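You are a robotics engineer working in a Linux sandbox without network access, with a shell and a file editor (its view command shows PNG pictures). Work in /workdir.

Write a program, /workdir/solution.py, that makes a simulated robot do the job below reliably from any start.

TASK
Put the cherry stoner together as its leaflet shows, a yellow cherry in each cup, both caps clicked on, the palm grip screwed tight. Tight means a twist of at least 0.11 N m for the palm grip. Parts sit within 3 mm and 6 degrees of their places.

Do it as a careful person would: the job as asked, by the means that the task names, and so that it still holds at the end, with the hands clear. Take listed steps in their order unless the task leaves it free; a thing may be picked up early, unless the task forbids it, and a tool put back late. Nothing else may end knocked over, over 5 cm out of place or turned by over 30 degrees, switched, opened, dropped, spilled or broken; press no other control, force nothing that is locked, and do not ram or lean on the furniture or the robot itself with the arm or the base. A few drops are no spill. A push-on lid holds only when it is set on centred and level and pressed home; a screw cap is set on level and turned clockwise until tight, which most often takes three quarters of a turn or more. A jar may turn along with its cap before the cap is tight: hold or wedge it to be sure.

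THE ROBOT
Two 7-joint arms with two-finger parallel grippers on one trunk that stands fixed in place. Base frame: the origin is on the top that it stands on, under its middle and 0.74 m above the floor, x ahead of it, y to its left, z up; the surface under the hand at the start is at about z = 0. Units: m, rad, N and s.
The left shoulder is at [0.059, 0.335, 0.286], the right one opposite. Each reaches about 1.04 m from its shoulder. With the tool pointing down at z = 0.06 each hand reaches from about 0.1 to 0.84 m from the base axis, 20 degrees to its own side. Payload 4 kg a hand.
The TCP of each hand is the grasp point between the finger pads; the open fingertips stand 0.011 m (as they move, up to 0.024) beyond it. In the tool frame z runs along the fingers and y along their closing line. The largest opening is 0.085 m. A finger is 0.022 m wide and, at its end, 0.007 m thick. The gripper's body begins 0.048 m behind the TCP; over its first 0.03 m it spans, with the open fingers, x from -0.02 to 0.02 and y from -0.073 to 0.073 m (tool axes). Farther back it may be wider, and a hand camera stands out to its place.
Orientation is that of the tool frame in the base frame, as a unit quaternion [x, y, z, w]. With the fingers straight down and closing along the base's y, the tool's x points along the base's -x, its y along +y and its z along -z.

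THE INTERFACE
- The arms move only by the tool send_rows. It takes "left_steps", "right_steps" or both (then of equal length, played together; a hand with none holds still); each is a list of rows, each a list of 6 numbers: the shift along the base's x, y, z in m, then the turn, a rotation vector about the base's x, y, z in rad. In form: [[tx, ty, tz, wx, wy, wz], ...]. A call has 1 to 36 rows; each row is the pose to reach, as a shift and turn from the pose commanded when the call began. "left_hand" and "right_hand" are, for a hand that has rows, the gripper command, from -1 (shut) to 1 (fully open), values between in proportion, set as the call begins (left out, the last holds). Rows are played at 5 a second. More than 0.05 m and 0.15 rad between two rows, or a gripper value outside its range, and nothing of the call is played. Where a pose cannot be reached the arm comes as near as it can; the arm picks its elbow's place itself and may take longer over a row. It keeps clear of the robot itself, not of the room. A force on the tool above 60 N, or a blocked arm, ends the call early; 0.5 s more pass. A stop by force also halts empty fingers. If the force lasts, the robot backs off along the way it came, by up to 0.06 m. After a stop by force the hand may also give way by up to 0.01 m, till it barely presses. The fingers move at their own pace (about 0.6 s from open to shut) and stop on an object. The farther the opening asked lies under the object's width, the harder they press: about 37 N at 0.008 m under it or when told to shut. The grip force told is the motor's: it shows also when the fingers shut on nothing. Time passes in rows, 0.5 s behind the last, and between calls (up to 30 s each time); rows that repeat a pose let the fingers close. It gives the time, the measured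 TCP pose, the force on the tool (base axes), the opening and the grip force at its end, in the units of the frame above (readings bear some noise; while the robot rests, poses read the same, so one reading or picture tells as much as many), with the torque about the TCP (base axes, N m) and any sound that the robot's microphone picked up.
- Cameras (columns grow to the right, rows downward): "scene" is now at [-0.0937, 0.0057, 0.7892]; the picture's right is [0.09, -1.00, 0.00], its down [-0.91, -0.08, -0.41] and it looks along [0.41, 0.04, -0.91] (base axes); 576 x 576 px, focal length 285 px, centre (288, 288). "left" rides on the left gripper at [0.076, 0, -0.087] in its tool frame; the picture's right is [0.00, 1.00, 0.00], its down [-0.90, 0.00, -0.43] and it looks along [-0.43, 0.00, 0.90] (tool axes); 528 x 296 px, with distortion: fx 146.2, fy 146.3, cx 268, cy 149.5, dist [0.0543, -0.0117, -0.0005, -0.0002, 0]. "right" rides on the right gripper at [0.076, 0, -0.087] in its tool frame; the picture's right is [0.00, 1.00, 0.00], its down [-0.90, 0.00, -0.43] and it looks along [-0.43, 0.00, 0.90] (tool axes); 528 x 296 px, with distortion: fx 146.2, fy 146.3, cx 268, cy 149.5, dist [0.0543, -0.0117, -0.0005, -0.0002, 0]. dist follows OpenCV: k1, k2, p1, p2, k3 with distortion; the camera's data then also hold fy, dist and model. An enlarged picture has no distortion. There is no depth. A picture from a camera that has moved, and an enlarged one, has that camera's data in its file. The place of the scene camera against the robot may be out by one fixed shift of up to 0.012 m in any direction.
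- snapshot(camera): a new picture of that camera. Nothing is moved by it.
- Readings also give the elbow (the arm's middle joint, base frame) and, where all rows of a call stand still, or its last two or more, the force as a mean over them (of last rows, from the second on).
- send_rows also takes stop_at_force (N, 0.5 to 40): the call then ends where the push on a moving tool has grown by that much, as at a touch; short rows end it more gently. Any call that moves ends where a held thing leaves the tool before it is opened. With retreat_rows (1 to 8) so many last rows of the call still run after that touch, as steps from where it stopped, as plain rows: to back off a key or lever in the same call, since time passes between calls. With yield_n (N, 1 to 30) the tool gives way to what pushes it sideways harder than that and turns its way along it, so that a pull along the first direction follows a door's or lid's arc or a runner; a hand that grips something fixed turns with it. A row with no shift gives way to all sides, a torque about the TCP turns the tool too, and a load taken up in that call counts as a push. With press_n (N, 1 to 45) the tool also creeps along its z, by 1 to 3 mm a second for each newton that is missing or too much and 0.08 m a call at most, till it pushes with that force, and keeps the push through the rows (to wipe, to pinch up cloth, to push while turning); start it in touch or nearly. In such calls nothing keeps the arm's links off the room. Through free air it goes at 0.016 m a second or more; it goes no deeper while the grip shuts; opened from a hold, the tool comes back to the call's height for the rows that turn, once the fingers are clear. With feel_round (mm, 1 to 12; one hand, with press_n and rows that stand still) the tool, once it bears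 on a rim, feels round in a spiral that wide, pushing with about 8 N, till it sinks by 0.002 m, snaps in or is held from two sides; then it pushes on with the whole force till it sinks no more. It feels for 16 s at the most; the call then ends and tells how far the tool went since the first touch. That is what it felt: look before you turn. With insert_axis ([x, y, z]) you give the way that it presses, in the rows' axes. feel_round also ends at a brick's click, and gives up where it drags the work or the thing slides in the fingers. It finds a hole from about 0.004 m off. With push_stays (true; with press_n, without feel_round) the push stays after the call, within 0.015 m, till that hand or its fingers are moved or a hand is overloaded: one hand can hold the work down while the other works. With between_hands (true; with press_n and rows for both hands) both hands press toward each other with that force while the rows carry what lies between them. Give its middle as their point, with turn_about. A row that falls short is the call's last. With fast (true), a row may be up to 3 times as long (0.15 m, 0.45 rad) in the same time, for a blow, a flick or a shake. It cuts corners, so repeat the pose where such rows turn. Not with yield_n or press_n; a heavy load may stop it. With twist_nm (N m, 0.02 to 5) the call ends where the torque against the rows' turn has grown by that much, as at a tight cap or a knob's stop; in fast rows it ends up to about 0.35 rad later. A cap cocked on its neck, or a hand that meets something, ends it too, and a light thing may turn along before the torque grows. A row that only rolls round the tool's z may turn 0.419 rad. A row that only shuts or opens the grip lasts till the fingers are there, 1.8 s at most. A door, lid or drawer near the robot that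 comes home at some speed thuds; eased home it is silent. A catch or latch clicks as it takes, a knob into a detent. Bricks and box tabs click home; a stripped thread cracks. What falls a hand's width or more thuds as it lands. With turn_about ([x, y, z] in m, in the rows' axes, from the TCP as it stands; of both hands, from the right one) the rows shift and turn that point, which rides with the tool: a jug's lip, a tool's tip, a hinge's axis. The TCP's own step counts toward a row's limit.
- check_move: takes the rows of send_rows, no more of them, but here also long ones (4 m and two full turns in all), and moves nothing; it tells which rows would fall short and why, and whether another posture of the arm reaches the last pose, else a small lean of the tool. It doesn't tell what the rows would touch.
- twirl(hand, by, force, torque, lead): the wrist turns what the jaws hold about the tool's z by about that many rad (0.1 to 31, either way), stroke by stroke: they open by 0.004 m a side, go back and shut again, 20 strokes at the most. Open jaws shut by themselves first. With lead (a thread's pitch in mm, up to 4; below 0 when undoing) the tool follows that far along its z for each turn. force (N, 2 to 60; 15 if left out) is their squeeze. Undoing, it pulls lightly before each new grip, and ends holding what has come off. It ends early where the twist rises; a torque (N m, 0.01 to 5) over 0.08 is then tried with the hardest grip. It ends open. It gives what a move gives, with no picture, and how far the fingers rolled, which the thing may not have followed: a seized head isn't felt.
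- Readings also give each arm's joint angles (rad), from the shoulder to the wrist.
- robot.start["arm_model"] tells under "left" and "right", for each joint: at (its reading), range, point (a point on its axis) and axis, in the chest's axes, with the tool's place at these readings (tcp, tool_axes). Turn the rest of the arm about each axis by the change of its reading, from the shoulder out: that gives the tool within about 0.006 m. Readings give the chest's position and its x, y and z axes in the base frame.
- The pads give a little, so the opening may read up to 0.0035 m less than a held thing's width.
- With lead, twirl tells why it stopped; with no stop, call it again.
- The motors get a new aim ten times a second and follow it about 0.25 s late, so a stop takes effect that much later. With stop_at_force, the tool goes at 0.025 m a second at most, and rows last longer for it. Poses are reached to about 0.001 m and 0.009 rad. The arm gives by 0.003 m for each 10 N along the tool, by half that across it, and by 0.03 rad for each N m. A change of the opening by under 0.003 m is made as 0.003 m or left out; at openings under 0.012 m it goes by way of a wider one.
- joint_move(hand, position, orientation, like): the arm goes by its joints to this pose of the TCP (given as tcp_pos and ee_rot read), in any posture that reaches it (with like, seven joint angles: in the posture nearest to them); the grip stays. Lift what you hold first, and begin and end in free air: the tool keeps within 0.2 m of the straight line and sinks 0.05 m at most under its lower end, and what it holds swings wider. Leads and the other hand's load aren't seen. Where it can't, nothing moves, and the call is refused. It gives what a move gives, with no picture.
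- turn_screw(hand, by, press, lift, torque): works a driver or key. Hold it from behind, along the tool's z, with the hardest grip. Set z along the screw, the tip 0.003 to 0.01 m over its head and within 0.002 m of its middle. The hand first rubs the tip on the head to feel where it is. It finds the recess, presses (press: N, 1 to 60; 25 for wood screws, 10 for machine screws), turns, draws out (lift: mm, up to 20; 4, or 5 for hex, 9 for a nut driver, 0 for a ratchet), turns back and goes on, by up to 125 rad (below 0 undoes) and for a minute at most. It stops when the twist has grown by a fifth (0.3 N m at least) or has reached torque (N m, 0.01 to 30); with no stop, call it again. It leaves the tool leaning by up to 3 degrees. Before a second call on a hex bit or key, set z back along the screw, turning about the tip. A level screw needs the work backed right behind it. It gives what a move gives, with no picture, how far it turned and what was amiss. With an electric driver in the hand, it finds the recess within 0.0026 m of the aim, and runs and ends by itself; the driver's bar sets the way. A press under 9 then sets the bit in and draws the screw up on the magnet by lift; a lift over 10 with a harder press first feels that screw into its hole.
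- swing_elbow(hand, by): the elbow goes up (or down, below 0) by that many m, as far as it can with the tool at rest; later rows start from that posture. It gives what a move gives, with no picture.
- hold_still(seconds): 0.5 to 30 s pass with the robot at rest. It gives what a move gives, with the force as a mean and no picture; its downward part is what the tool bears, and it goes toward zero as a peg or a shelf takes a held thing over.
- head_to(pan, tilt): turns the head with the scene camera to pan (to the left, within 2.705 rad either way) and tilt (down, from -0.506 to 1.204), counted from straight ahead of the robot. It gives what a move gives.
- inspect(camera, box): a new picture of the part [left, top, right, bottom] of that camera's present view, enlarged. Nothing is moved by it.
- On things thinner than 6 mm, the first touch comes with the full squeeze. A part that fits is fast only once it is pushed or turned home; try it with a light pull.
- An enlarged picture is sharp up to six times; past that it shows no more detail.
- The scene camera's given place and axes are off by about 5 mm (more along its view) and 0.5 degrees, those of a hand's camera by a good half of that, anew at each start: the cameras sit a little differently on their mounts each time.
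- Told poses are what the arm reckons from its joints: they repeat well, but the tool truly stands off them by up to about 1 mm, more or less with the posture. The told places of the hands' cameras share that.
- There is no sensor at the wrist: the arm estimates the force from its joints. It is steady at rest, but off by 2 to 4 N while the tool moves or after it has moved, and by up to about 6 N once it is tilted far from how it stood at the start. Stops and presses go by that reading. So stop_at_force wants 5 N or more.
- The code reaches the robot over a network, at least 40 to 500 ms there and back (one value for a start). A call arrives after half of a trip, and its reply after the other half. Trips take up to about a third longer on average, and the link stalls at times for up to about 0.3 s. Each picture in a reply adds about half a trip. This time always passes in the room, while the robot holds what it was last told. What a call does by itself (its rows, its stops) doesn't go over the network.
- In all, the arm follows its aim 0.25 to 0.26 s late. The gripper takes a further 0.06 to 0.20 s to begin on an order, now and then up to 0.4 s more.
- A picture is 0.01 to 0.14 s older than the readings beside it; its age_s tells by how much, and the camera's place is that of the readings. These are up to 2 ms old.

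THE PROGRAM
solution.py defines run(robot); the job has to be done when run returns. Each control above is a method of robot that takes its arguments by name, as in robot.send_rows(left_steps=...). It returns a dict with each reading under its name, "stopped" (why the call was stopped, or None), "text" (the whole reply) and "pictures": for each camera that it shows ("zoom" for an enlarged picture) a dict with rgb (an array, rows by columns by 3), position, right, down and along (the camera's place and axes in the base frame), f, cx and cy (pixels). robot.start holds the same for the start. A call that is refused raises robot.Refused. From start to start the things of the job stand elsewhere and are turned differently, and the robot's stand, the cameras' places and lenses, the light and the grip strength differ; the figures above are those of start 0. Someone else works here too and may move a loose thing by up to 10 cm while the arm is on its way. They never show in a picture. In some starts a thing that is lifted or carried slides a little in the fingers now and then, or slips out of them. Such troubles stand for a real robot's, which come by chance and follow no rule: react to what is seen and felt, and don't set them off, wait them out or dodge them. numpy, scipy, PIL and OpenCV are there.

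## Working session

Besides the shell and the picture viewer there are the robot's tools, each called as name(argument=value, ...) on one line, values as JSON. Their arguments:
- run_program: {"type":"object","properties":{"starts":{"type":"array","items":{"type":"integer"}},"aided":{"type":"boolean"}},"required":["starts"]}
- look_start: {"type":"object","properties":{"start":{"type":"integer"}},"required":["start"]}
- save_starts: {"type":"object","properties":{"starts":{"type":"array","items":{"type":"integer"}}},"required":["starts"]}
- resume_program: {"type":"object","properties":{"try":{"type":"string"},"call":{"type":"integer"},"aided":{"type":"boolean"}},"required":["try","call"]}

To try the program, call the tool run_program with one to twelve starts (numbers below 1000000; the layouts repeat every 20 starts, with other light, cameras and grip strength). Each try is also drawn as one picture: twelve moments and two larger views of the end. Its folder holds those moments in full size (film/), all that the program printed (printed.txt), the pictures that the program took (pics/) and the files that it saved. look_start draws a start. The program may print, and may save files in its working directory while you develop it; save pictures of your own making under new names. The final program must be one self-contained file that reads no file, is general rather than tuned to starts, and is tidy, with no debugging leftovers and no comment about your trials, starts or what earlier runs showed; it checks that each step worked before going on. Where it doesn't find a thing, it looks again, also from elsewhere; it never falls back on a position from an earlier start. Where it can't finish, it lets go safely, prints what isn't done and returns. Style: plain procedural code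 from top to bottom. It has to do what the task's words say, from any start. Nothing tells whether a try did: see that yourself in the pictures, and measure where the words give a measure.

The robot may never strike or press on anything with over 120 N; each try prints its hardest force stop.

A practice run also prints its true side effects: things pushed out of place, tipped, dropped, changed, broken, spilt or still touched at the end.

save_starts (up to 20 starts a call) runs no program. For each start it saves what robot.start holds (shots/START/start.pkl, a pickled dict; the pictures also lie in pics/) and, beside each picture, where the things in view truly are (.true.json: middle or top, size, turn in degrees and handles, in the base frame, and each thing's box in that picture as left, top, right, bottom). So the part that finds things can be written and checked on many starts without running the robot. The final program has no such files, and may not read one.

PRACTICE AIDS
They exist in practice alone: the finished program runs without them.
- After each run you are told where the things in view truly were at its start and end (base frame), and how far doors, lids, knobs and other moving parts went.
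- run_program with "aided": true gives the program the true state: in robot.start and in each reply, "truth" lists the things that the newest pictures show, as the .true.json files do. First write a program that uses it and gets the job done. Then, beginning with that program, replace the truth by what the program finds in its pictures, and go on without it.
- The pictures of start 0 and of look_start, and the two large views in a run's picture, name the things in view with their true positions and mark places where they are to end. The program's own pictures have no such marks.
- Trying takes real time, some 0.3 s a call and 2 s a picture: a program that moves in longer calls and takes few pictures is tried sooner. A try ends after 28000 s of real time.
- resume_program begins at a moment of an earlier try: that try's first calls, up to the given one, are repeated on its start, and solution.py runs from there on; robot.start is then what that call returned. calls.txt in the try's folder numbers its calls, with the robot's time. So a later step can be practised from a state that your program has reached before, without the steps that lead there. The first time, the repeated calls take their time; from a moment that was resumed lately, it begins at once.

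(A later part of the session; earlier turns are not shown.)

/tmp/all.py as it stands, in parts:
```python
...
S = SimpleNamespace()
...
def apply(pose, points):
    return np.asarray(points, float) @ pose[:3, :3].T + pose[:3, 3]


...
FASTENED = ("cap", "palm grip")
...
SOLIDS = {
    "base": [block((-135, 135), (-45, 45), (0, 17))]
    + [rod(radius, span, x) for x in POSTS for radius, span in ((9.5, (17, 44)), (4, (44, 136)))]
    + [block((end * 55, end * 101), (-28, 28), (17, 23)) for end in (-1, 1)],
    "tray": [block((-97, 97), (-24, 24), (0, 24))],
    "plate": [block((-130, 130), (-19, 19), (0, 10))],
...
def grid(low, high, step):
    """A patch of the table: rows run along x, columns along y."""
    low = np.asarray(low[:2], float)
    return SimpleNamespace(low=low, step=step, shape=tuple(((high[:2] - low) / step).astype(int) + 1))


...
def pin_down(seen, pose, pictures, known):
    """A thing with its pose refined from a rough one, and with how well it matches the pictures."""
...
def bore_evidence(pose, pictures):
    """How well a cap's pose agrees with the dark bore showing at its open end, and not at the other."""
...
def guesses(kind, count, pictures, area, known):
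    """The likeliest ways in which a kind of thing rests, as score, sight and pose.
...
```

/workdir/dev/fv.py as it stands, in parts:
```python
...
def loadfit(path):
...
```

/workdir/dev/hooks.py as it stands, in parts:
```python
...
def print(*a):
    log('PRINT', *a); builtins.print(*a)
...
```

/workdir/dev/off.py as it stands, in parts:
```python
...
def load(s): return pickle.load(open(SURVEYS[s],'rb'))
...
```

```bash
cd /workdir && ls runs | tail -12; grep -n "WORK cap\|FASTEN\|PRINT" runs/021_start53/log.txt | head -30; awk '/WORK cap/{c++} c>=1' runs/021_start53/log.txt | cut -c1-230 | sed -n 1,140p | grep -v "stock missing" | tail -95
```

```text
020_start20
020_start21
020_start25
020_start27
020_start28
020_start31
021_start42
021_start47
021_start49
021_start52
021_start53
021_start54
256:[293 434] WORK cap [-116.0, 0.0, 123.0]
270:[304 452] PRINT Setback: the cap is not properly in the fingers.
293:[355 491] WORK cap [-116.0, 0.0, 123.0]
307:[366 526] PRINT Setback: the cap is not properly in the fingers.
330:[417 566] WORK cap [-116.0, 0.0, 123.0]
351:[439 612] FASTEN cap
357:[445 630] PRINT Setback: the cap is not fast.
377:[494 663] FASTEN cap
382:[499 686] PRINT Setback: the cap is not fast.
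402:[548 718] FASTEN cap
407:[553 740] PRINT Setback: the cap is not fast.
427:[602 773] FASTEN cap
432:[607 796] PRINT Setback: the cap is not fast.
452:[656 829] FASTEN cap
457:[661 852] PRINT Setback: the cap is not fast.
477:[710 885] FASTEN cap
482:[715 905] PRINT Setback: the cap is not fast.
502:[764 938] FASTEN cap
507:[769 960] PRINT Setback: the cap is not fast.
527:[818 992] FASTEN cap
532:[823 1013] PRINT Setback: the cap is not fast.
[360 518]   confirm cap match 0.70 moved [-0.2, 0.4, -0.3] turned [0.0, -0.0, -0.0] (1 pics to #207)
[361 519]    rows left 1 hand=-1.0 -> [241.2, -273.0, 30.4] gap 17.2 F [-0.6, -1.4, 0.6]  
[362 519]   grip cap match 0.62 moved [-0.6, 0.9, -0.1] turned [0.0, -0.0, -0.0] (1 pics to #208)
[363 523]    rows left 2 stop=15 -> [241.0, -273.1, 100.4] gap 17.2 F [1.0, -1.3, 0.5]  
[364 524]    rows left 2  -> [241.6, -273.5, 150.4] gap 17.2 F [1.3, -0.5, -0.7]  
[364 524] TESTDROP cap
[365 525]    rows left 2 hand=-0.29 -> [251.3, -224.1, 200.5] gap 30.4 F [-2.4, -0.4, 0.7]  {'heard': 'thud'}
[366 526]    rows left 1 hand=-1.0 -> [251.2, -224.4, 200.0] gap 0.0 F [-0.9, 1.0, -1.6]  
[366 526] PRINT Setback: the cap is not properly in the fingers.
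[367 528]    rows left 1 hand=-0.36 -> [251.2, -224.4, 199.9] gap 26.9 F [-0.9, 1.1, -1.8]  
[368 531]    rows left 2 stop=8.0 -> [251.2, -224.5, 270.3] gap 26.9 F [-1.0, -0.1, -0.1]  
[369 538]    rows left 30 hand=1.0 -> [444.9, 600.1, 330.0] gap 85.2 F [1.3, -1.8, -0.3]  
[370 539]    rows left 2 hand=1.0 -> [444.9, 599.8, 330.3] gap 85.2 F [1.2, -1.8, -0.3]  
[370 539]    rows right 2 hand=1.0 -> [445.3, -599.4, 329.6] gap 85.2 F [0.7, 1.2, -0.8]  
[371 540]    rows left 2 hand=1.0 -> [444.9, 599.8, 330.2] gap 85.2 F [1.1, -1.6, -0.4]  
[371 540]    rows right 2 hand=1.0 -> [445.3, -599.4, 329.6] gap 85.2 F [0.7, 1.4, -0.9]  
[380 546]    rows left 16 hand=1.0 -> [459.9, 386.2, 310.3] gap 85.2 F [-1.5, 0.2, -2.2]  
[380 546]    rows right 16 hand=1.0 -> [460.1, -333.8, 309.4] gap 85.2 F [0.3, 1.1, -1.6]  
[389 550]    rows left 13 hand=1.0 -> [419.7, 276.2, 240.3] gap 85.2 F [1.8, 0.7, -0.7]  
[389 550]    rows right 13 hand=1.0 -> [419.8, -223.7, 239.9] gap 85.2 F [0.6, 0.2, 0.8]  
[398 555]    rows left 13 hand=1.0 -> [410.2, 195.5, 240.1] gap 85.2 F [-1.2, 0.6, -0.7]  
[398 555]    rows right 13 hand=1.0 -> [409.8, -143.6, 239.6] gap 85.2 F [1.5, 2.0, -0.3]  
[407 559]    rows left 9 hand=1.0 -> [419.9, 226.7, 310.3] gap 85.2 F [0.8, -2.8, -0.9]  
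[407 559]    rows right 9 hand=1.0 -> [419.9, -174.5, 309.8] gap 85.2 F [0.6, 0.1, 0.6]  
[416 562]    rows left 2 hand=1.0 -> [420.1, 226.2, 320.5] gap 85.2 F [-1.2, 0.8, 1.2]  
[416 562]    rows right 2 hand=1.0 -> [419.8, -174.2, 319.3] gap 85.2 F [1.2, -0.6, -1.3]  
[417 566]    rows left 17 hand=1.0 -> [445.1, 600.0, 329.9] gap 85.2 F [0.0, -1.6, 0.2]  
[417 566]    rows right 17 hand=1.0 -> [444.9, -600.2, 329.3] gap 85.2 F [2.3, 0.8, 0.9]  
[417 566]   confirm base match 0.92 moved [0.0, -0.1, -1.3] turned [0.0, -0.0, 0.1] (40 pics to #248)
[417 566]   in_place True bar match 0.89 moved [1.7, 0.2, -0.4] turned [-0.0, 0.0, -0.0] (40 pics to #248)
[417 566] WORK cap [-116.0, 0.0, 123.0]
[417 566]  plan cap left cost 0.64 (0, 0, 0) gap 36.0 from [243.9, -255.7, -0.0] to [305.8, -87.3, 152.9]
[418 586]    rows left 31 hand=-0.15 -> [243.6, -256.4, 145.1] gap 35.5 F [-1.6, 0.8, -0.1]  
[419 589]    rows left 1 stop=8.0 -> [243.6, -255.6, 99.7] gap 35.5 F [-0.2, 0.7, -0.3]  
[420 589]   confirm cap match 0.54 moved [0.3, 1.4, -0.0] turned [0.0, -0.0, -0.0] (1 pics to #249)
[421 592]    rows left 3 stop=8.0 -> [244.8, -254.3, 29.9] gap 35.5 F [1.7, -1.0, 1.0]  
[422 592]   confirm cap match 0.61 moved [0.2, 0.0, -0.2] turned [-0.0, -0.0, -0.0] (1 pics to #250)
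[423 594]    rows left 1 hand=-1.0 -> [244.7, -254.2, 30.0] gap 17.2 F [1.6, -1.0, 0.9]  
[424 594]   grip cap match 0.58 moved [0.8, 0.2, -0.1] turned [-0.0, 0.0, -0.0] (1 pics to #251)
[425 597]    rows left 2 stop=15 -> [244.2, -254.4, 100.4] gap 17.2 F [0.4, -0.9, -0.8]  
[426 600]    rows left 9  -> [305.4, -87.5, 203.4] gap 17.2 F [1.9, -1.3, -0.7]  
[428 600]   load  cap match 0.64 moved [-0.4, 0.2, -0.7] turned [-0.0, 0.1, -0.0] (2 pics to #253) 
[430 600]   confirm base match 0.90 moved [0.8, 2.1, 0.0] turned [0.0, 0.0, -0.2] (2 pics to #255)
[431 602]    rows left 2 stop=8.0 -> [306.1, -85.4, 174.8] gap 17.2 F [-1.5, -1.4, -1.0]  
[433 602]   load  cap match 0.58 moved [-0.3, 0.2, -0.7] turned [-0.0, 0.0, -0.0] (2 pics to #257) 
[433 602]   feel to [306.0, -85.4, 156.0]
[434 606]    rows left 13 stop=6.0 -> [307.5, -85.6, 162.8] gap 17.2 F [2.6, -0.4, -1.8]  {'stopped': 'stopped in r..: the force on the tool changed ', 'stopped in row 11 (left hand)': 'the force on the tool changed by as much as 
[435 607]    rows left 1 stop=18 -> [307.3, -86.0, 153.5] gap 17.2 F [4.3, -0.1, 9.2]  
[436 608]    rows left 1 hand=-0.36 -> [307.2, -86.1, 153.3] gap 27.2 F [-0.4, -1.1, -1.3]  {'heard': 'snap'}
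[437 612]    rows left 2 stop=8.0 -> [304.2, -84.9, 218.1] gap 27.2 F [2.5, -0.9, 0.0]  
[439 612]   in_place True cap match 0.57 moved [2.0, 1.8, -1.3] turned [-0.0, 0.0, -0.0] (2 pics to #259)
[439 612] FASTEN cap
[440 618]    rows left 25 hand=1.0 -> [444.7, 600.0, 329.2] gap 85.2 F [1.5, -0.7, -1.6]  
[441 624]    rows right 20 hand=-1.0 -> [304.9, -87.2, 216.5] gap 0.0 F [1.2, 1.3, -0.3] sw -0.46 
[443 624]   confirm base match 0.96 moved [1.1, -0.8, -0.0] turned [0.0, -0.0, -0.1] (2 pics to #261)
[444 628]    rows right 2 stop=25 -> [305.3, -87.0, 167.0] gap 0.0 F [0.1, 0.8, 1.6] sw -0.48 {'stopped': 'stopped in r..: the force on the tool changed ', 'stopped in row 2 (right hand)': 'the force on the tool changed by as much
[445 630]    rows right 2 stop=8.0 -> [305.9, -88.0, 216.4] gap 0.0 F [0.7, 1.9, 0.1] sw -0.43 
[445 630] PRINT Setback: the cap is not fast.
[446 636]    rows right 20 hand=1.0 -> [444.6, -600.3, 329.6] gap 85.2 F [1.7, 0.7, 0.0]  
[447 637]    rows left 2 hand=1.0 -> [444.8, 599.7, 329.3] gap 85.2 F [1.4, -0.9, -1.8]  
[447 637]    rows right 2 hand=1.0 -> [444.7, -600.0, 329.9] gap 85.2 F [1.6, 1.0, 0.1]  
[448 638]    rows left 2 hand=1.0 -> [444.8, 599.7, 329.3] gap 85.2 F [1.2, -0.9, -1.8]  
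[448 638]    rows right 2 hand=1.0 -> [445.7, -600.1, 329.9] gap 85.2 F [0.4, 1.5, -0.2]  
[457 644]    rows left 16 hand=1.0 -> [460.2, 385.9, 309.5] gap 85.2 F [0.9, -2.5, -0.9]  
[457 644]    rows right 16 hand=1.0 -> [459.6, -333.9, 309.3] gap 85.2 F [1.0, 0.8, 0.3]  
[466 648]    rows left 13 hand=1.0 -> [420.0, 276.4, 239.9] gap 85.2 F [1.6, 1.8, 0.0]  
[466 648]    rows right 13 hand=1.0 -> [419.8, -224.1, 239.6] gap 85.2 F [1.5, 1.0, 1.4]  
[475 653]    rows left 13 hand=1.0 -> [409.8, 196.1, 240.0] gap 85.2 F [2.2, 0.0, -0.1]  
[475 653]    rows right 13 hand=1.0 -> [410.2, -143.4, 240.2] gap 85.2 F [2.7, 0.3, -1.1]  
[484 656]    rows left 9 hand=1.0 -> [420.3, 226.1, 309.7] gap 85.2 F [0.2, -2.2, 0.7]  
[484 656]    rows right 9 hand=1.0 -> [420.1, -174.1, 310.4] gap 85.2 F [2.6, 0.4, -1.2]  
[493 659]    rows left 2 hand=1.0 -> [420.0, 226.0, 320.3] gap 85.2 F [-0.6, -0.6, -3.3]  
[493 659]    rows right 2 hand=1.0 -> [419.9, -173.5, 320.1] gap 85.2 F [1.0, -0.3, -1.1]  
[494 663]    rows left 17 hand=1.0 -> [445.2, 599.9, 329.7] gap 85.2 F [0.5, -1.3, -1.9]  
[494 663]    rows right 17 hand=1.0 -> [444.8, -600.4, 330.0] gap 85.2 F [1.1, 0.5, -0.6]  
[494 663]   confirm base match 0.93 moved [-0.1, 0.1, -1.6] turned [0.0, -0.0, -0.1] (40 pics to #301)
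[494 663] FASTEN cap
[495 680]    rows right 18 hand=-1.0 -> [305.3, -86.7, 216.3] gap 0.0 F [1.2, -0.1, -0.6] sw -0.18 
[497 680]   confirm base match 0.96 moved [1.1, 0.0, -0.0] turned [-0.0, 0.0, 0.0] (2 pics to #303)
[498 683]    rows right 2 stop=25 -> [305.5, -87.5, 166.9] gap 0.0 F [1.1, 1.3, 1.3] sw -0.23 {'stopped': 'stopped in r..: the force on the tool changed ', 'stopped in row 2 (right hand)': 'the force on the tool changed by as much
[499 686]    rows right 2 stop=8.0 -> [306.1, -87.3, 216.4] gap 0.0 F [0.7, 1.6, -1.2] sw -0.18 
[499 686] PRINT Setback: the cap is not fast.
[500 691]    rows right 18 hand=1.0 -> [445.0, -600.4, 330.0] gap 85.2 F [1.8, 0.8, 0.7]  
[501 692]    rows left 2 hand=1.0 -> [445.2, 599.6, 329.8] gap 85.2 F [0.5, -1.0, -1.7]  
[501 692]    rows right 2 hand=1.0 -> [445.0, -600.1, 330.1] gap 85.2 F [1.9, 0.8, 0.7]  
[502 693]    rows left 2 hand=1.0 -> [445.2, 599.6, 329.8] gap 85.2 F [0.4, -1.3, -1.7]  
[502 693]    rows right 2 hand=1.0 -> [445.0, -600.1, 330.0] gap 85.2 F [1.8, 0.8, 0.7]  
[511 699]    rows left 16 hand=1.0 -> [460.1, 386.2, 309.5] gap 85.2 F [3.0, 0.1, 0.5]  
[511 699]    rows right 16 hand=1.0 -> [460.1, -333.5, 309.5] gap 85.2 F [1.0, -0.9, -0.8]  
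[520 704]    rows left 13 hand=1.0 -> [419.9, 276.2, 240.0] gap 85.2 F [0.7, -0.1, 0.4]  
[520 704]    rows right 13 hand=1.0 -> [419.8, -223.6, 239.7] gap 85.2 F [2.5, 0.3, -0.1]  
[529 708]    rows left 13 hand=1.0 -> [410.5, 195.9, 239.8] gap 85.2 F [0.2, 0.5, -0.2]  
[529 708]    rows right 13 hand=1.0 -> [410.5, -143.9, 239.2] gap 85.2 F [1.0, 1.5, 0.6]  
[538 712]    rows left 9 hand=1.0 -> [419.9, 225.7, 309.8] gap 85.2 F [1.2, -2.4, -1.0]  
[538 712]    rows right 9 hand=1.0 -> [419.7, -174.3, 310.0] gap 85.2 F [2.3, 1.1, -1.3]  
```

```bash
cd /workdir && for d in runs/01[6-9]_* runs/021_*; do grep -h -A2 "stop=18" $d/log.txt | grep -v "^--" | head -6 | awk -v d=$d '/stop=18/{printf "\n%s ", substr(d,6)} {gsub(/.*-> /,""); gsub(/the force on the tool changed.*heard/,"..heard"); printf "%s | ", substr($0,1,110)}' ; done | cut -c1-260 | sed "s/'stopped': 'stopped in r..: //; s/the force on the tool changed//g" | head -60
```

```text
017_start50 [357.8, 64.1, 152.6] gap 17.7 F [2.4, -5.2, 11.3] sw -0.34 {'heard': 'snap'} | [357.8, 64.0, 152.4] gap 27.2 F [1.8, 1.3, -0.5] sw -0.34  | [355.6, 65.5, 217.5] gap 27.2 F [1.2, 0.6, -2.8] sw -0.33  | 
017_start50 [354.9, 294.5, 152.8] gap 17.7 F [2.9, -1.0, 6.7] sw -0.44  | [354.9, 294.5, 152.8] gap 26.9 F [1.8, -0.6, -0.7] sw -0.44  | [339.7, 286.2, 215.4] gap 26.9 F [1.0, -1.1, -3.3] sw -0.43  | 
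017_start51 [357.4, -135.8, 152.4] gap 17.6 F [-2.1, -1.2, 8.0] sw -0.11 {'heard': 'snap'} | [357.3, -135.8, 152.2] gap 26.8 F [-1.1, -0.6, -0.5] sw -0.11  | [357.1, -134.1, 217.2] gap 26.8 F [-1.9, -0.9, -1.9] sw -0.11  | 
017_start51 [362.1, 96.0, 152.0] gap 17.2 F [0.5, 1.1, 9.7]  {'heard': 'snap'} | [362.0, 96.0, 152.0] gap 27.6 F [-1.2, -0.9, -2.0]   | [374.7, 95.8, 214.9] gap 27.6 F [0.1, 1.1, -1.2]   | 
019_start41 [309.4, -85.8, 152.1] gap 18.0 F [0.4, 2.1, 8.9]  {'heard': 'snap'} | [309.4, -85.8, 152.0] gap 26.8 F [1.9, 1.2, 0.2]   | [308.9, -84.8, 216.5] gap 26.8 F [0.8, 0.2, -0.2]   | 
019_start41 [315.3, 146.2, 150.8] gap 18.0 F [6.5, 3.5, 14.3]  {'heard': 'snap'} | [315.2, 146.2, 150.7] gap 26.8 F [-0.2, -0.2, 1.0]   | [339.4, 145.7, 209.5] gap 26.8 F [-1.0, 1.0, 0.5]   | 
019_start43 [358.2, -135.9, 152.2] gap 17.8 F [-0.5, -2.2, 12.1]  {'heard': 'snap'} | [358.1, -136.0, 152.1] gap 27.4 F [-1.2, -1.0, -0.1]   | [356.7, -136.1, 216.4] gap 27.4 F [0.7, -0.2, 0.4]   | 
019_start43 [359.3, 96.1, 152.8] gap 17.8 F [-0.4, 7.9, 18.3]  {'heard': 'snap'} | [359.2, 96.1, 152.7] gap 27.8 F [0.9, 1.8, 4.1]   | [358.8, 94.0, 216.2] gap 27.8 F [1.3, 0.8, 1.0]   | 
019_start44 [358.9, -135.3, 152.0] gap 17.5 F [6.9, 2.6, 9.8] sw -0.27 {'heard': 'snap'} | [358.9, -135.2, 151.9] gap 26.9 F [0.8, 0.7, 1.3] sw -0.27  | [353.3, -136.1, 216.1] gap 26.9 F [0.6, -0.2, -2.0] sw -0.26  | 
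019_start44 [359.8, 96.5, 152.1] gap 17.5 F [4.0, 0.9, 15.8] sw -0.15 {'heard': 'snap'} | [359.7, 96.6, 151.9] gap 27.3 F [0.4, 0.2, 1.2] sw -0.14  | [355.4, 97.1, 215.4] gap 27.3 F [-0.3, 0.7, 0.7] sw -0.11  | 
019_start45 [358.6, -136.0, 152.1] gap 17.5 F [0.7, -4.0, 11.6] sw -0.13 {'heard': 'snap'} | [358.5, -136.0, 152.0] gap 26.7 F [-0.6, -0.9, 0.2] sw -0.12  | [356.4, -135.8, 216.9] gap 26.7 F [0.5, -2.4, -2.6]   | 
019_start45 [353.7, 95.0, 152.0] gap 18.1 F [-4.7, 3.1, 16.1] sw -0.24 {'heard': 'snap'} | [353.6, 95.0, 152.0] gap 27.3 F [-1.3, 0.7, 3.2] sw -0.24  | [340.0, 91.5, 215.6] gap 26.7 F [-0.9, 1.0, 1.1] sw -0.16  | 
019_start50 [357.8, 64.3, 152.0] gap 17.7 F [2.0, -1.7, 9.1] sw -0.40 {'heard': 'snap'} | [357.8, 64.1, 151.9] gap 27.2 F [0.8, 1.0, -2.1] sw -0.40  | [356.4, 65.1, 217.3] gap 27.2 F [1.5, 0.6, -2.4] sw -0.39  | 
019_start50 [354.0, 294.9, 152.8] gap 17.7 F [3.9, -2.9, 6.4] sw -0.51  | [353.9, 294.7, 153.0] gap 26.9 F [1.5, 0.3, -1.3] sw -0.51  | [340.0, 287.9, 215.1] gap 26.9 F [1.2, 1.2, -3.7] sw -0.50  | 
019_start56 [359.5, -136.1, 152.3] gap 17.5 F [2.6, -4.3, 14.2] sw -0.16 {'heard': 'snap'} | [359.5, -136.1, 152.2] gap 27.1 F [0.6, -1.2, 0.5] sw -0.16  | [356.8, -135.1, 216.2] gap 27.1 F [-0.3, -0.5, -1.4] sw -0.12  | 
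019_start56 [359.2, 96.3, 152.4] gap 17.5 F [0.9, 1.2, 13.1] sw -0.53 {'heard': 'snap'} | [359.2, 96.3, 152.4] gap 26.8 F [0.2, -0.2, 0.4] sw -0.53  | [357.7, 96.8, 216.6] gap 26.8 F [1.3, 0.3, -0.5] sw -0.50  | 
019_start58 [263.9, -134.8, 151.5] gap 17.6 F [-2.7, -5.7, 10.1]  {'heard': 'snap'} | [263.9, -134.8, 151.4] gap 26.4 F [0.0, -1.1, 1.5]   | [278.8, -129.7, 217.1] gap 26.4 F [-0.5, -1.9, 0.3]   | 
019_start58 [259.3, 95.8, 152.2] gap 17.3 F [2.7, -3.0, 13.8] sw -0.15 {'heard': 'snap'} | [259.3, 95.7, 152.1] gap 27.2 F [-0.1, 0.4, 1.5] sw -0.16  | [257.4, 94.9, 216.6] gap 27.2 F [0.7, -1.0, -1.1] sw -0.14  | 
021_start53 [307.3, -86.0, 153.5] gap 17.2 F [4.3, -0.1, 9.2]   | [307.2, -86.1, 153.3] gap 27.2 F [-0.4, -1.1, -1.3]  {'heard': 'snap'} | [304.2, -84.9, 218.1] gap 27.2 F [2.5, -0.9, 0.0]   | 
```

```bash
cd /workdir && cat dev/v.py dev/fv.py dev/aft.py dev/detsm.py; grep -n "stock\|PRINT\|plan \|TESTDROP\|confirm cap\|grip cap" runs/021_start54/log.txt | cut -c1-330 | sed -n 14,70p
```

```text
import sys
__name__='x'
exec(open('/workdir/dev/fv.py').read())
items=[]
for a in sys.argv[1:]:
    r,n=a.split(':'); d=loadfit('%s/fit%04d.pkl'%(glob.glob('runs/'+r+'*')[0],int(n)))
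    items+=[('%s %s %.2f'%(a,d['kind'],d['match']),cv2.resize(im,(528,int(528*im.shape[0]/im.shape[1]))) if im.shape[0]<im.shape[1] else cv2.resize(im,(296,296))) for im in draw(d)]
sheet(items,cols=3)
# view fit records: python3 dev/fv.py run n [n...]
exec(open('/workdir/dev/off.py').read())
def loadfit(path):
    d=pickle.load(open(path,'rb')); S.mount=d['mount']; pics=[]
    for q in d['pictures']:
        rgb=cv2.imdecode(q['rgb'],cv2.IMREAD_COLOR)
        p=SimpleNamespace(camera=q['camera'],rgb=rgb,told=q['told'],f=q['f'],centre=q['centre'],wood=q['wood'],look=None)
        p.clear=np.unpackbits(q['clear'])[:rgb.shape[0]*rgb.shape[1]].reshape(rgb.shape[:2])>0
        red, green, blue = cv2.split(np.log(cv2.GaussianBlur(p.rgb.astype(np.float32), (0, 0), 0.8) + 12))
        p.tints=(np.dstack([green, red - green, green - blue])-p.wood).astype(np.float32); pics.append(p)
    d['pictures']=pics; return d
def draw(d,scale=1):
    out=[]; seen=SIGHTS[d['seen']]
    for p in d['pictures']:
        im=p.rgb.copy(); im[~p.clear]=im[~p.clear]*0.6+np.array([0,0,60])
        im=cv2.resize(im,None,fx=scale,fy=scale,interpolation=cv2.INTER_CUBIC)
        wire(p,[apply(d['after'],f) for f in seen.faces+seen.holes],(0,255,0),scale,im); out.append(im)
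    return out
if __name__=='__main__':
    run=glob.glob('runs/'+sys.argv[1]+'*')[0]; items=[]
    for n in sys.argv[2:]:
        d=loadfit('%s/fit%04d.pkl'%(run,int(n)))
        items+=[('%s %s %.2f'%(n,d['kind'],d['match']),cv2.resize(im,(528,int(528*im.shape[0]/im.shape[1]))) if im.shape[0]<im.shape[1] else cv2.resize(im,(296,296))) for im in draw(d)]
    sheet(items,cols=3)
exec(open('/workdir/dev/off.py').read())
def after(s):
    d=pickle.load(open(glob.glob('runs/02*_start%d/after.pkl'%s)[-1],'rb')); S.mount=d['mount']; pics=[]
    for q in d['pictures']:
        rgb=cv2.imdecode(q['rgb'],cv2.IMREAD_COLOR)
        p=SimpleNamespace(camera=q['camera'],rgb=rgb,told=q['told'],f=q['f'],centre=q['centre'],wood=q['wood'],look=None)
        p.clear=np.unpackbits(q['clear'])[:rgb.shape[0]*rgb.shape[1]].reshape(rgb.shape[:2])>0
        red, green, blue = cv2.split(np.log(cv2.GaussianBlur(p.rgb.astype(np.float32), (0, 0), 0.8) + 12))
        p.tints=(np.dstack([green, red - green, green - blue])-p.wood).astype(np.float32); pics.append(p)
    return pics,d['truth']
def crops(pics,c,r,n=8,pieces=None,size=190):
    out=[]
    for p in pics:
        loc=apply(inverse(camera_pose(p)),c)
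        if loc[2]<0.05: continue
        u,v=project(p,c); h=r*p.f/loc[2]
        if h<u<p.rgb.shape[1]-h and h<v<p.rgb.shape[0]-h and p.clear[int(v),int(u)]:
            k=size/(2*h); M=np.array([[k,0,size/2-k*u],[0,k,size/2-k*v]])
            im=cv2.warpAffine(p.rgb,M,(size,size),flags=cv2.INTER_CUBIC)
            for q in pieces or []:
                uv=project(p,q)@M[:,:2].T+M[:,2]
                cv2.polylines(im,[cv2.convexHull((uv*16).round().astype(np.int32))],True,(0,255,0),1,cv2.LINE_AA,4)
            out.append((loc[2],p.camera[0],im))
    out.sort(key=lambda o:o[0]); out=out[:n]
    return [(o[1]+'%d'%(1000*o[0]),o[2]) for o in out]+[('',np.zeros((size,size,3),np.uint8))]*(n-len(out))
exec(open('/workdir/dev/aft.py').read())
for a in sys.argv[1:]:
    s=int(a[1:])
    if a[0]=='a': pics,T=after(s); S.things,S.clutter=pickle.load(open('/tmp/things%d.pkl'%s,'rb'))
    else: pics=sum(survey(s),[]); S.things,S.clutter=pickle.load(open('/tmp/world%d.pkl'%s,'rb'))
    known=[t for t in S.things if t.kind not in('spring','cap','cherry','palm grip')]
    area=grid([-0.04,-0.62],np.array([0.76,0.56]),0.002); out=[]
    for kind in ('palm grip','cap'):
        t0=time.time(); C=[]
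        for score, seen, pose in guesses(kind, PARTS[kind] + 4, pics, area, known):
            t = pin_down(seen, pose, pics, known); t = pin_down(seen, t.pose, pics, known) if t.match > 0.5 else t; t.score=score; t.bore=0.5 * bore_evidence(t.pose, pics) if kind == "cap" else 0; t.merit=t.match+score+t.bore; C.append(t)
        C.sort(key=lambda t:-t.merit); F=[]
        for t in C:
            if not taken(core(kind,t.pose),known+F) and len(F)<=PARTS[kind]:
                F.append(t); tilt=lambda t:round(np.degrees(np.arccos(np.clip(t.pose[2,2],-1,1))))
                rival=[u for u in C if np.linalg.norm(middle(u)-middle(t))<0.025 and u.pose[:3,2]@t.pose[:3,2]<0.8]
                out.append('%s%s t%d %.2f(s%.2f)'%('x' if len(F)>PARTS[kind] else kind[0],[int(v) for v in mm(middle(t))[:2]],tilt(t),t.merit,t.score)+(' vs t%d %.2f'%(tilt(rival[0]),rival[0].merit) if rival and len(F)<=PARTS[kind] else ''))
        known+=F[:PARTS[kind]]
    print(a,'; '.join(out),flush=True)
278:[312 482]  plan cap right cost 0.05 (0, 0, 0) gap 36.0 from [522.8, -46.9, 0.0] to [357.6, -136.7, 152.9]
280:[314 488]   confirm cap match 0.67 moved [-0.9, 0.3, -0.1] turned [0.0, -0.0, 0.0] (1 pics to #168)
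282:[316 491]   confirm cap match 0.73 moved [-0.3, 0.1, -0.2] turned [-0.0, -0.0, 0.0] (1 pics to #169)
284:[318 493]   grip cap match 0.64 moved [-0.8, 0.3, -0.1] turned [0.0, -0.0, -0.0] (1 pics to #170)
287:[320 497] TESTDROP cap
290:[322 499] PRINT Setback: the cap is not properly in the fingers.
312:[373 534] stock missing [] mounted 11 11.5s clutter 126 [('base', [357, -21, 0], 1.72), ('leaflet', [557, -19, 0], 1.29), ('cherry holder', [318, 239, 0], 1.42), ('spring holder', [427, -270, 0], 1.42), ('bar holder', [473, -22, 0], 1.09), ('palm grip', [233, -268, 0], 1.51), ('cap', [426, -73, 0], 1.68), ('cap', [486, -55, 
314:[373 534]  plan cap right cost 0.14 (0, 0, 0) gap 36.0 from [486.2, -55.8, 0.0] to [356.9, -137.6, 152.9]
317:[375 551] PRINT Setback: the cap is not where it was.
338:[425 585] stock missing [] mounted 11 12.3s clutter 125 [('base', [357, -21, 0], 1.72), ('leaflet', [557, -19, 0], 1.29), ('cherry holder', [318, 239, 0], 1.43), ('spring holder', [427, -270, 0], 1.42), ('bar holder', [473, -22, 0], 1.08), ('palm grip', [233, -268, 0], 1.52), ('cap', [426, -74, 0], 1.67), ('cap', [485, -56, 
340:[425 585]  plan cap right cost 0.14 (0, 0, 0) gap 36.0 from [485.6, -56.2, 0.0] to [356.8, -137.6, 152.9]
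342:[427 602]   confirm cap match 0.36 moved [-0.6, 2.1, 0.0] turned [0.0, 0.0, 0.0] (1 pics to #252)
344:[429 606]   confirm cap match 0.39 moved [0.7, -0.9, -0.1] turned [-0.0, 0.0, 0.0] (1 pics to #253)
348:[432 612] PRINT Setback: the cap is not properly in the fingers.
369:[482 645] stock missing [] mounted 11 11.5s clutter 134 [('base', [357, -21, 0], 1.72), ('leaflet', [557, -19, 0], 1.28), ('cherry holder', [318, 239, 0], 1.42), ('spring holder', [427, -270, 0], 1.4), ('bar holder', [473, -22, 0], 1.1), ('palm grip', [233, -268, 0], 1.51), ('cap', [426, -74, 0], 1.68), ('cap', [487, -54, 0]
371:[482 645]  plan cap right cost 0.15 (0, 0, 0) gap 36.0 from [487.4, -54.0, 0.0] to [357.0, -137.7, 152.9]
373:[484 661]   confirm cap match 0.35 moved [0.5, 1.4, 0.1] turned [-0.0, 0.0, -0.0] (1 pics to #294)
375:[486 664]   confirm cap match 0.40 moved [0.4, 1.0, 0.0] turned [-0.0, -0.0, 0.0] (1 pics to #295)
379:[489 670] PRINT Setback: the cap is not properly in the fingers.
400:[539 703] stock missing [] mounted 11 11.0s clutter 127 [('base', [357, -21, 0], 1.72), ('leaflet', [557, -19, 0], 1.29), ('cherry holder', [318, 239, 0], 1.44), ('spring holder', [427, -270, 0], 1.41), ('bar holder', [473, -22, 0], 1.09), ('palm grip', [233, -268, 0], 1.52), ('cap', [426, -74, 0], 1.67), ('cap', [487, -53, 
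402:[539 703]  plan cap right cost 0.15 (0, 0, 0) gap 36.0 from [487.3, -53.0, 0.0] to [357.0, -137.8, 152.9]
404:[541 719]   confirm cap match 0.70 moved [-2.5, -1.0, 0.3] turned [0.0, 0.0, -0.0] (1 pics to #336)
406:[543 723]   confirm cap match 0.54 moved [-0.7, -0.5, 0.3] turned [0.0, 0.0, 0.0] (1 pics to #337)
408:[545 724]   grip cap match 0.47 moved [0.2, 0.3, 0.0] turned [0.0, -0.0, 0.0] (1 pics to #338)
411:[547 729] TESTDROP cap
414:[549 731] PRINT Setback: the cap is not properly in the fingers.
436:[600 766] stock missing [] mounted 11 14.0s clutter 131 [('base', [357, -21, 0], 1.72), ('leaflet', [557, -19, 0], 1.29), ('cherry holder', [318, 239, 0], 1.43), ('spring holder', [427, -270, 0], 1.42), ('bar holder', [473, -22, 0], 1.14), ('palm grip', [233, -268, 0], 1.52), ('cap', [510, 0, 0], 1.74), ('cap', [426, -74, 0]
438:[600 766]  plan cap left cost 0.44 (0, 0, 0) gap 36.0 from [510.2, 0.3, -0.0] to [357.2, -137.6, 152.9]
441:[602 785] PRINT Setback: the cap is not where it was.
462:[652 818] stock missing [] mounted 11 13.5s clutter 132 [('base', [356, -21, 0], 1.72), ('leaflet', [557, -19, 0], 1.29), ('cherry holder', [318, 239, 0], 1.44), ('spring holder', [427, -270, 0], 1.41), ('bar holder', [473, -22, 0], 1.15), ('palm grip', [233, -268, 0], 1.51), ('cap', [510, 0, 0], 1.75), ('cap', [426, -73, 0]
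464:[652 818]  plan cap left cost 0.44 (0, 0, 0) gap 36.0 from [510.1, 0.3, -0.0] to [356.7, -137.7, 152.9]
466:[654 836]   confirm cap match 0.30 moved [0.3, 0.3, 0.1] turned [-0.0, -0.0, -0.0] (1 pics to #420)
468:[656 840]   confirm cap match 0.32 moved [1.1, 0.1, 0.0] turned [-0.0, -0.0, -0.0] (1 pics to #421)
472:[659 846] PRINT Setback: the cap is not properly in the fingers.
493:[709 879] stock missing [] mounted 11 12.7s clutter 133 [('base', [357, -21, 0], 1.72), ('leaflet', [557, -20, 0], 1.3), ('cherry holder', [318, 239, 0], 1.43), ('spring holder', [427, -270, 0], 1.42), ('bar holder', [473, -22, 0], 1.15), ('palm grip', [233, -268, 0], 1.52), ('cap', [511, 0, 0], 1.73), ('cap', [426, -73, 0],
495:[709 879]  plan cap right cost 0.20 (0, 0, 0) gap 36.0 from [511.0, -0.7, 0.0] to [357.2, -137.6, 152.9]
498:[711 896] PRINT Setback: the cap is not where it was.
519:[761 930] stock missing [] mounted 11 11.6s clutter 138 [('base', [357, -21, 0], 1.72), ('leaflet', [557, -19, 0], 1.29), ('cherry holder', [318, 239, 0], 1.44), ('spring holder', [427, -270, 0], 1.41), ('bar holder', [473, -22, 0], 1.13), ('palm grip', [233, -268, 0], 1.52), ('cap', [510, 0, 0], 1.73), ('cap', [426, -73, 0]
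521:[761 930]  plan cap right cost 0.20 (0, 0, 0) gap 36.0 from [510.9, -0.9, 0.0] to [357.0, -137.7, 152.9]
523:[763 946]   confirm cap match 0.38 moved [-0.8, 1.2, -0.0] turned [0.0, -0.0, 0.0] (1 pics to #503)
525:[765 950]   confirm cap match 0.33 moved [0.6, 0.3, -0.1] turned [0.0, -0.0, -0.0] (1 pics to #504)
529:[768 955] PRINT Setback: the cap is not properly in the fingers.
550:[818 988] stock missing [] mounted 11 11.3s clutter 129 [('base', [357, -21, 0], 1.72), ('leaflet', [557, -19, 0], 1.29), ('cherry holder', [318, 239, 0], 1.42), ('spring holder', [427, -270, 0], 1.42), ('bar holder', [473, -22, 0], 1.15), ('palm grip', [233, -268, 0], 1.52), ('cap', [511, -1, 0], 1.75), ('cap', [426, -74, 0
552:[818 988]  plan cap right cost 0.51 (0, 12, 0) gap 36.0 from [511.4, -1.1, 0.0] to [353.9, -135.9, 152.5]
555:[821 1005]   confirm cap match 0.33 moved [-0.1, 1.2, 0.1] turned [0.0, 0.0, -0.0] (1 pics to #545)
557:[823 1008]   confirm cap match 0.40 moved [-1.7, 0.4, 0.2] turned [0.0, 0.0, 0.0] (1 pics to #546)
561:[826 1015] PRINT Setback: the cap is not properly in the fingers.
```

```bash
cd /workdir && ls runs/021_start54 | grep fit0 | tr '\n' ' ' | tail -c 700; python3 dev/v.py 021_start54:375 021_start54:427 021_start54:429 021_start54:602 021_start54:654 021_start54:656; cat dev/off.py
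```

```text
pkl fit0214.pkl fit0218.pkl fit0220.pkl fit0222.pkl fit0227.pkl fit0233.pkl fit0236.pkl fit0238.pkl fit0240.pkl fit0244.pkl fit0246.pkl fit0249.pkl fit0252.pkl fit0257.pkl fit0260.pkl fit0262.pkl fit0264.pkl fit0268.pkl fit0270.pkl fit0273.pkl fit0276.pkl fit0281.pkl fit0285.pkl fit0288.pkl fit0291.pkl fit0297.pkl fit0298.pkl fit0302.pkl fit0306.pkl fit0312.pkl fit0314.pkl fit0316.pkl fit0318.pkl fit0373.pkl fit0375.pkl fit0425.pkl fit0427.pkl fit0429.pkl fit0482.pkl fit0484.pkl fit0486.pkl fit0539.pkl fit0541.pkl fit0543.pkl fit0545.pkl fit0600.pkl fit0602.pkl fit0652.pkl fit0654.pkl fit0656.pkl fit0709.pkl fit0711.pkl fit0761.pkl fit0763.pkl fit0765.pkl fit0818.pkl fit0821.pkl fit0823.pkl import glob,re,pickle,json,sys,time,os
os.chdir('/workdir')
exec(compile(''.join(open(f).read() for f in sorted(glob.glob('src/*.py'))),'all.py','exec'))
open('/tmp/all.py','w').write(''.join(open(f).read() for f in sorted(glob.glob('src/*.py'))))
np.set_printoptions(precision=4, suppress=True, linewidth=200)
TRUTH={int(k):v for k,v in json.load(open('dev/truth.json')).items()}
SURVEYS={int(re.search(r'start(\d+)',f).group(1)):f for f in glob.glob('runs/01[01]_start*/survey.pkl')}
def load(s): return pickle.load(open(SURVEYS[s],'rb'))
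def mm(p): return np.round(np.asarray(p) * 1000, 1).tolist()
from PIL import Image, ImageDraw
def sheet(items,out='/tmp/a.png',cols=3,scale=1.0):
    ims=[]
    for n,a in items:
        a=np.asarray(a)
        if a.dtype!=np.uint8: a=np.clip(a*255,0,255).astype(np.uint8)
        i=Image.fromarray(a).convert('RGB'); i=i.resize((int(i.width*scale),int(i.height*scale)),Image.LANCZOS)
        ImageDraw.Draw(i).text((3,3),str(n),fill=(255,0,255)); ims.append(i)
    w=max(i.width for i in ims); h=max(i.height for i in ims)
    M=Image.new('RGB',(w*cols,h*((len(ims)+cols-1)//cols)))
    for k,i in enumerate(ims): M.paste(i,((k%cols)*w,(k//cols)*h))
    M.save(out)
def elbow_for(hand,pose,sw=0.2):
    m=np.array([1,SIDE[hand],1]); span=(pose[:3,3]-WRIST_TO_TCP*pose[:3,2])*m-SHOULDER; L=np.linalg.norm(span); a=span/L
    o=unit(np.cross(UP,a)); h=np.cos(sw)*np.cross(a,o)+np.sin(sw)*o; c=(UPPER_ARM**2+L*L-FOREARM**2)/(2*UPPER_ARM*L)
    return (SHOULDER+UPPER_ARM*(c*a+np.sqrt(1-c*c)*h))*m
def survey(s,cal=True):
    d=load(s); S.mount={c:np.eye(4) for c in ('scene','left','right')}; S.wood={c:np.array([4.9,.27,.55]) for c in S.mount}
    if cal: S.mount=pickle.load(open(f'/workdir/dev/mounts/mount{s}.pkl','rb'))
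    for v in d['views']:
        for p in v:
            pieces=list(TRUNK)
            for h,(T,g) in p.grippers.items():
                e=elbow_for(h,T); pieces+=[limb(SHOULDER*[1,SIDE[h],1],e,0.075),limb(e,apply(T,[0,0,-WRIST_TO_TCP]),0.06)]+[apply(T,b) for b in gripper_blocks(g)]
            develop(p,pieces)
    return d['views']
def six(M): return np.r_[M[:3,3],Rotation.from_matrix(M[:3,:3]).as_rotvec()]*1000
def wire(p,pieces,col=(0,255,0),scale=1,img=None):
    im=cv2.resize(p.rgb,None,fx=scale,fy=scale,interpolation=cv2.INTER_CUBIC) if img is None else img
    for q in pieces:
        if apply(inverse(camera_pose(p)),q)[:,2].min()<0.005: continue
        uv=(project(p,q)+0.5)*scale-0.5
        cv2.polylines(im,[cv2.convexHull((uv*16).round().astype(np.int32))],True,col,1,cv2.LINE_AA,4)
    return im
def cropat(p,im,pts,scale,m=10):
    uv=project(p,pts)*scale; lo=np.maximum(uv.min(0).astype(int)-m,0); hi=np.minimum(uv.max(0).astype(int)+m,im.shape[1::-1])
    return im[lo[1]:hi[1],lo[0]:hi[0]] if (hi-lo).min()>30 and np.prod(hi-lo)>0.6*np.prod(np.ptp(uv,axis=0)) else None
def tpose(t): return flat_pose(*t['centre'][:2],t['centre'][2]-t['size'][2]/2,np.radians(t['yaw']))
```

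View /tmp/a.png

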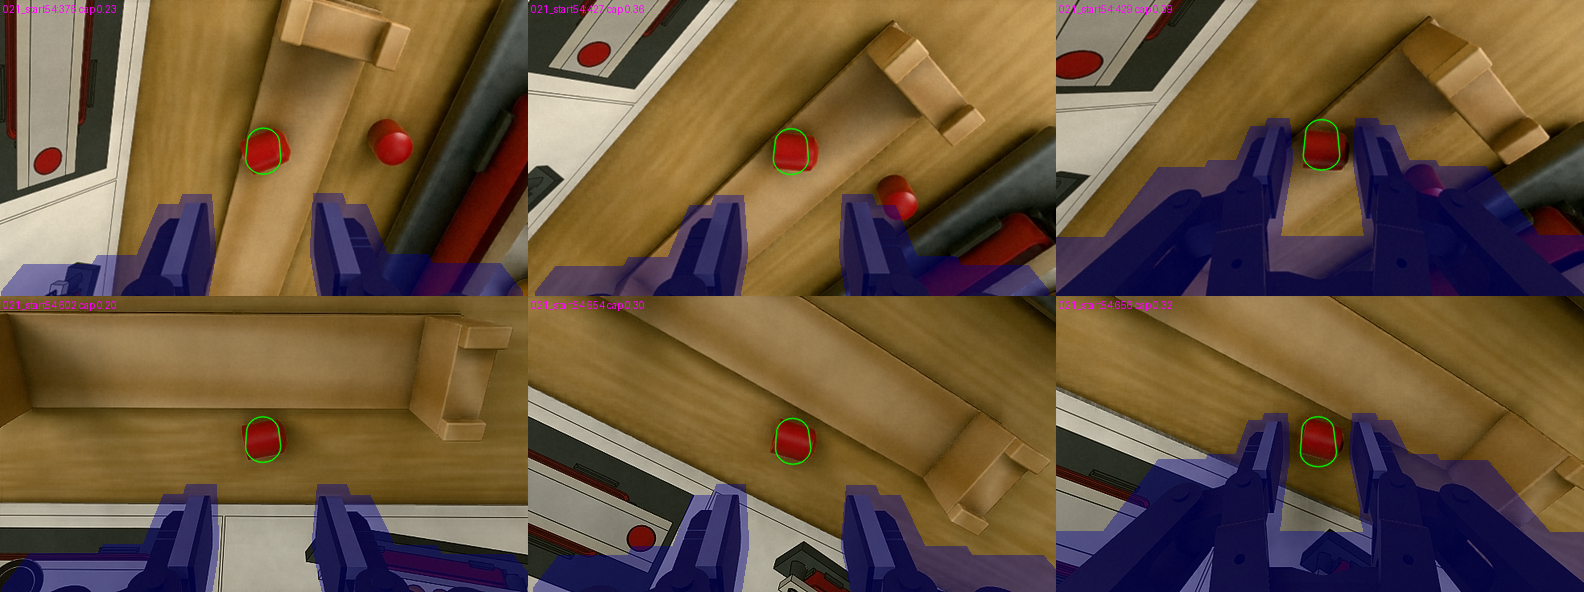

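```bash
cd /workdir && cat > dev/recls.py <<'EOF'
__name__='x'
exec(open('/workdir/dev/fv.py').read())
S.clutter=np.zeros((0,2))
tilt=lambda p:round(np.degrees(np.arccos(np.clip(p[2,2],-1,1))))
for run in sys.argv[1:]:
    out=[]
    for f in sorted(glob.glob(run+'/fit*.pkl')):
        if os.path.getsize(f)>1e6: continue
        d=pickle.load(open(f,'rb'))
        if d['kind'] not in FASTENED or len(d['pictures'])!=1 or d['before'][2,3]>0.04: continue
        cam=d['pictures'][0]['camera']
        if cam=='scene' or d['tools'][cam][2,3]<0.07: continue
        d=loadfit(f); kind=d['kind']; c=apply(d['before'],SOLIDS[kind][0].mean(0)); t0=time.time()
        area=grid(c-0.03,c[:2]+0.03,0.002); C=[]
        for score, seen, pose in guesses(kind, 1, d['pictures'], area, []):
            t = pin_down(seen, pose, d['pictures'], []); t = pin_down(seen, t.pose, d['pictures'], []) if t.match > 0.5 else t; t.bore=0.5 * bore_evidence(t.pose, d['pictures']) if kind == "cap" else 0; t.merit=t.match+t.bore; t.score=score; C.append(t)
        C.sort(key=lambda t:-t.merit); t=C[0]
        rival=[u for u in C if u.pose[:3,2]@t.pose[:3,2]<0.8][0]
        out.append('%s %s was t%d %.2f -> t%d %.2f(s%.2f) vs t%d %.2f'%(f[-8:-4],kind[:3],tilt(d['before']),d['match'],tilt(t.pose),t.merit,t.score,tilt(rival.pose),rival.merit))
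    print(run[5:],' | '.join(out),flush=True)
EOF
ls -d runs/017_* runs/019_* runs/021_* | xargs -P 6 -n 1 python3 dev/recls.py
```

```text
017_start42 
017_start43 
017_start41 
017_start40 
017_start48 
017_start45 
019_start42 
017_start50 0352 cap was t0 0.76 -> t0 0.92(s0.78) vs t90 0.79 | 0374 cap was t0 0.59 -> t0 0.82(s0.78) vs t180 0.44
019_start44 0392 cap was t0 0.65 -> t0 0.81(s0.76) vs t90 0.59 | 0412 cap was t0 0.67 -> t0 0.89(s0.77) vs t90 0.60 | 0505 pal was t0 0.76 -> t0 0.76(s0.75) vs t63 0.73
019_start41 0375 cap was t0 0.56 -> t0 0.75(s0.77) vs t90 0.59 | 0396 cap was t0 0.75 -> t0 0.96(s0.56) vs t90 0.90 | 0417 pal was t0 0.82 -> t0 0.83(s0.79) vs t63 0.64
017_start51 0348 cap was t0 0.72 -> t0 0.89(s0.79) vs t90 0.74 | 0370 cap was t0 0.75 -> t0 0.93(s0.65) vs t90 0.90 | 0392 pal was t0 0.80 -> t0 0.80(s0.79) vs t63 0.65
019_start43 0383 cap was t0 0.70 -> t0 0.88(s0.80) vs t90 0.55 | 0405 cap was t0 0.69 -> t0 0.89(s0.79) vs t90 0.59 | 0470 cap was t0 0.70 -> t0 0.88(s0.80) vs t90 0.78 | 0508 pal was t0 0.82 -> t0 0.82(s0.80) vs t63 0.74
019_start45 0330 cap was t0 0.71 -> t0 0.88(s0.78) vs t90 0.80 | 0352 cap was t0 0.70 -> t0 0.98(s0.76) vs t180 0.60 | 0373 pal was t0 0.82 -> t0 0.82(s0.80) vs t63 0.76
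019_start50 0329 cap was t0 0.74 -> t0 0.91(s0.77) vs t90 0.78 | 0350 cap was t0 0.57 -> t0 0.85(s0.79) vs t180 0.47 | 0379 pal was t0 0.83 -> t0 0.83(s0.79) vs t180 0.71
021_start42 0359 cap was t0 0.59 -> t0 0.78(s0.80) vs t90 0.59 | 0420 cap was t0 0.65 -> t0 0.84(s0.79) vs t90 0.59
021_start47 0291 cap was t0 0.72 -> t0 0.91(s0.77) vs t90 0.78 | 0354 cap was t0 0.61 -> t0 0.80(s0.74) vs t90 0.71
019_start58 0365 cap was t0 0.72 -> t0 0.91(s0.63) vs t90 0.87 | 0386 cap was t0 0.64 -> t0 0.82(s0.71) vs t90 0.72 | 0406 pal was t0 0.80 -> t0 0.82(s0.77) vs t63 0.74
019_start56 0346 cap was t0 0.52 -> t0 0.82(s0.76) vs t90 0.55 | 0368 cap was t0 0.59 -> t0 0.80(s0.74) vs t90 0.55 | 0388 pal was t0 0.75 -> t0 0.79(s0.64) vs t63 0.76 | 0399 pal was t0 0.78 -> t0 0.83(s0.65) vs t63 0.83 | 0403 pal was t0 0.83 -> t0 0.83(s0.79) vs t180 0.69
021_start49 0361 cap was t0 0.70 -> t0 0.89(s0.76) vs t90 0.74 | 0423 cap was t0 0.70 -> t0 0.89(s0.76) vs t90 0.75
021_start52 0365 cap was t0 0.64 -> t0 0.86(s0.76) vs t180 0.48 | 0426 cap was t0 0.68 -> t0 0.86(s0.70) vs t90 0.73
021_start53 0296 cap was t0 0.79 -> t0 0.98(s0.75) vs t90 0.82 | 0358 cap was t0 0.71 -> t0 0.90(s0.73) vs t90 0.74 | 0420 cap was t0 0.54 -> t0 0.70(s0.72) vs t90 0.53
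021_start54 0314 cap was t0 0.67 -> t0 0.88(s0.78) vs t90 0.74 | 0375 cap was t0 0.23 -> t90 0.82(s0.77) vs t90 0.82 | 0427 cap was t0 0.36 -> t90 0.77(s0.81) vs t90 0.77 | 0484 cap was t0 0.35 -> t90 0.82(s0.76) vs t90 0.82 | 0541 cap was t0 0.70 -> t90 0.95(s0.74) vs t0 0.89 | 0602 cap was t0 0.20 -> t90 0.79(s0.82) vs t90 0.79 | 0654 cap was t0 0.30 -> t90 0.81(s0.80) vs t90 0.81 | 0711 cap was t0 0.22 -> t90 0.79(s0.80) vs t90 0.79 | 0763 cap was t0 0.38 -> t90 0.80(s0.80) vs t90 0.80 | 0821 cap was t0 0.33 -> t90 0.79(s0.78) vs t90 0.79
```

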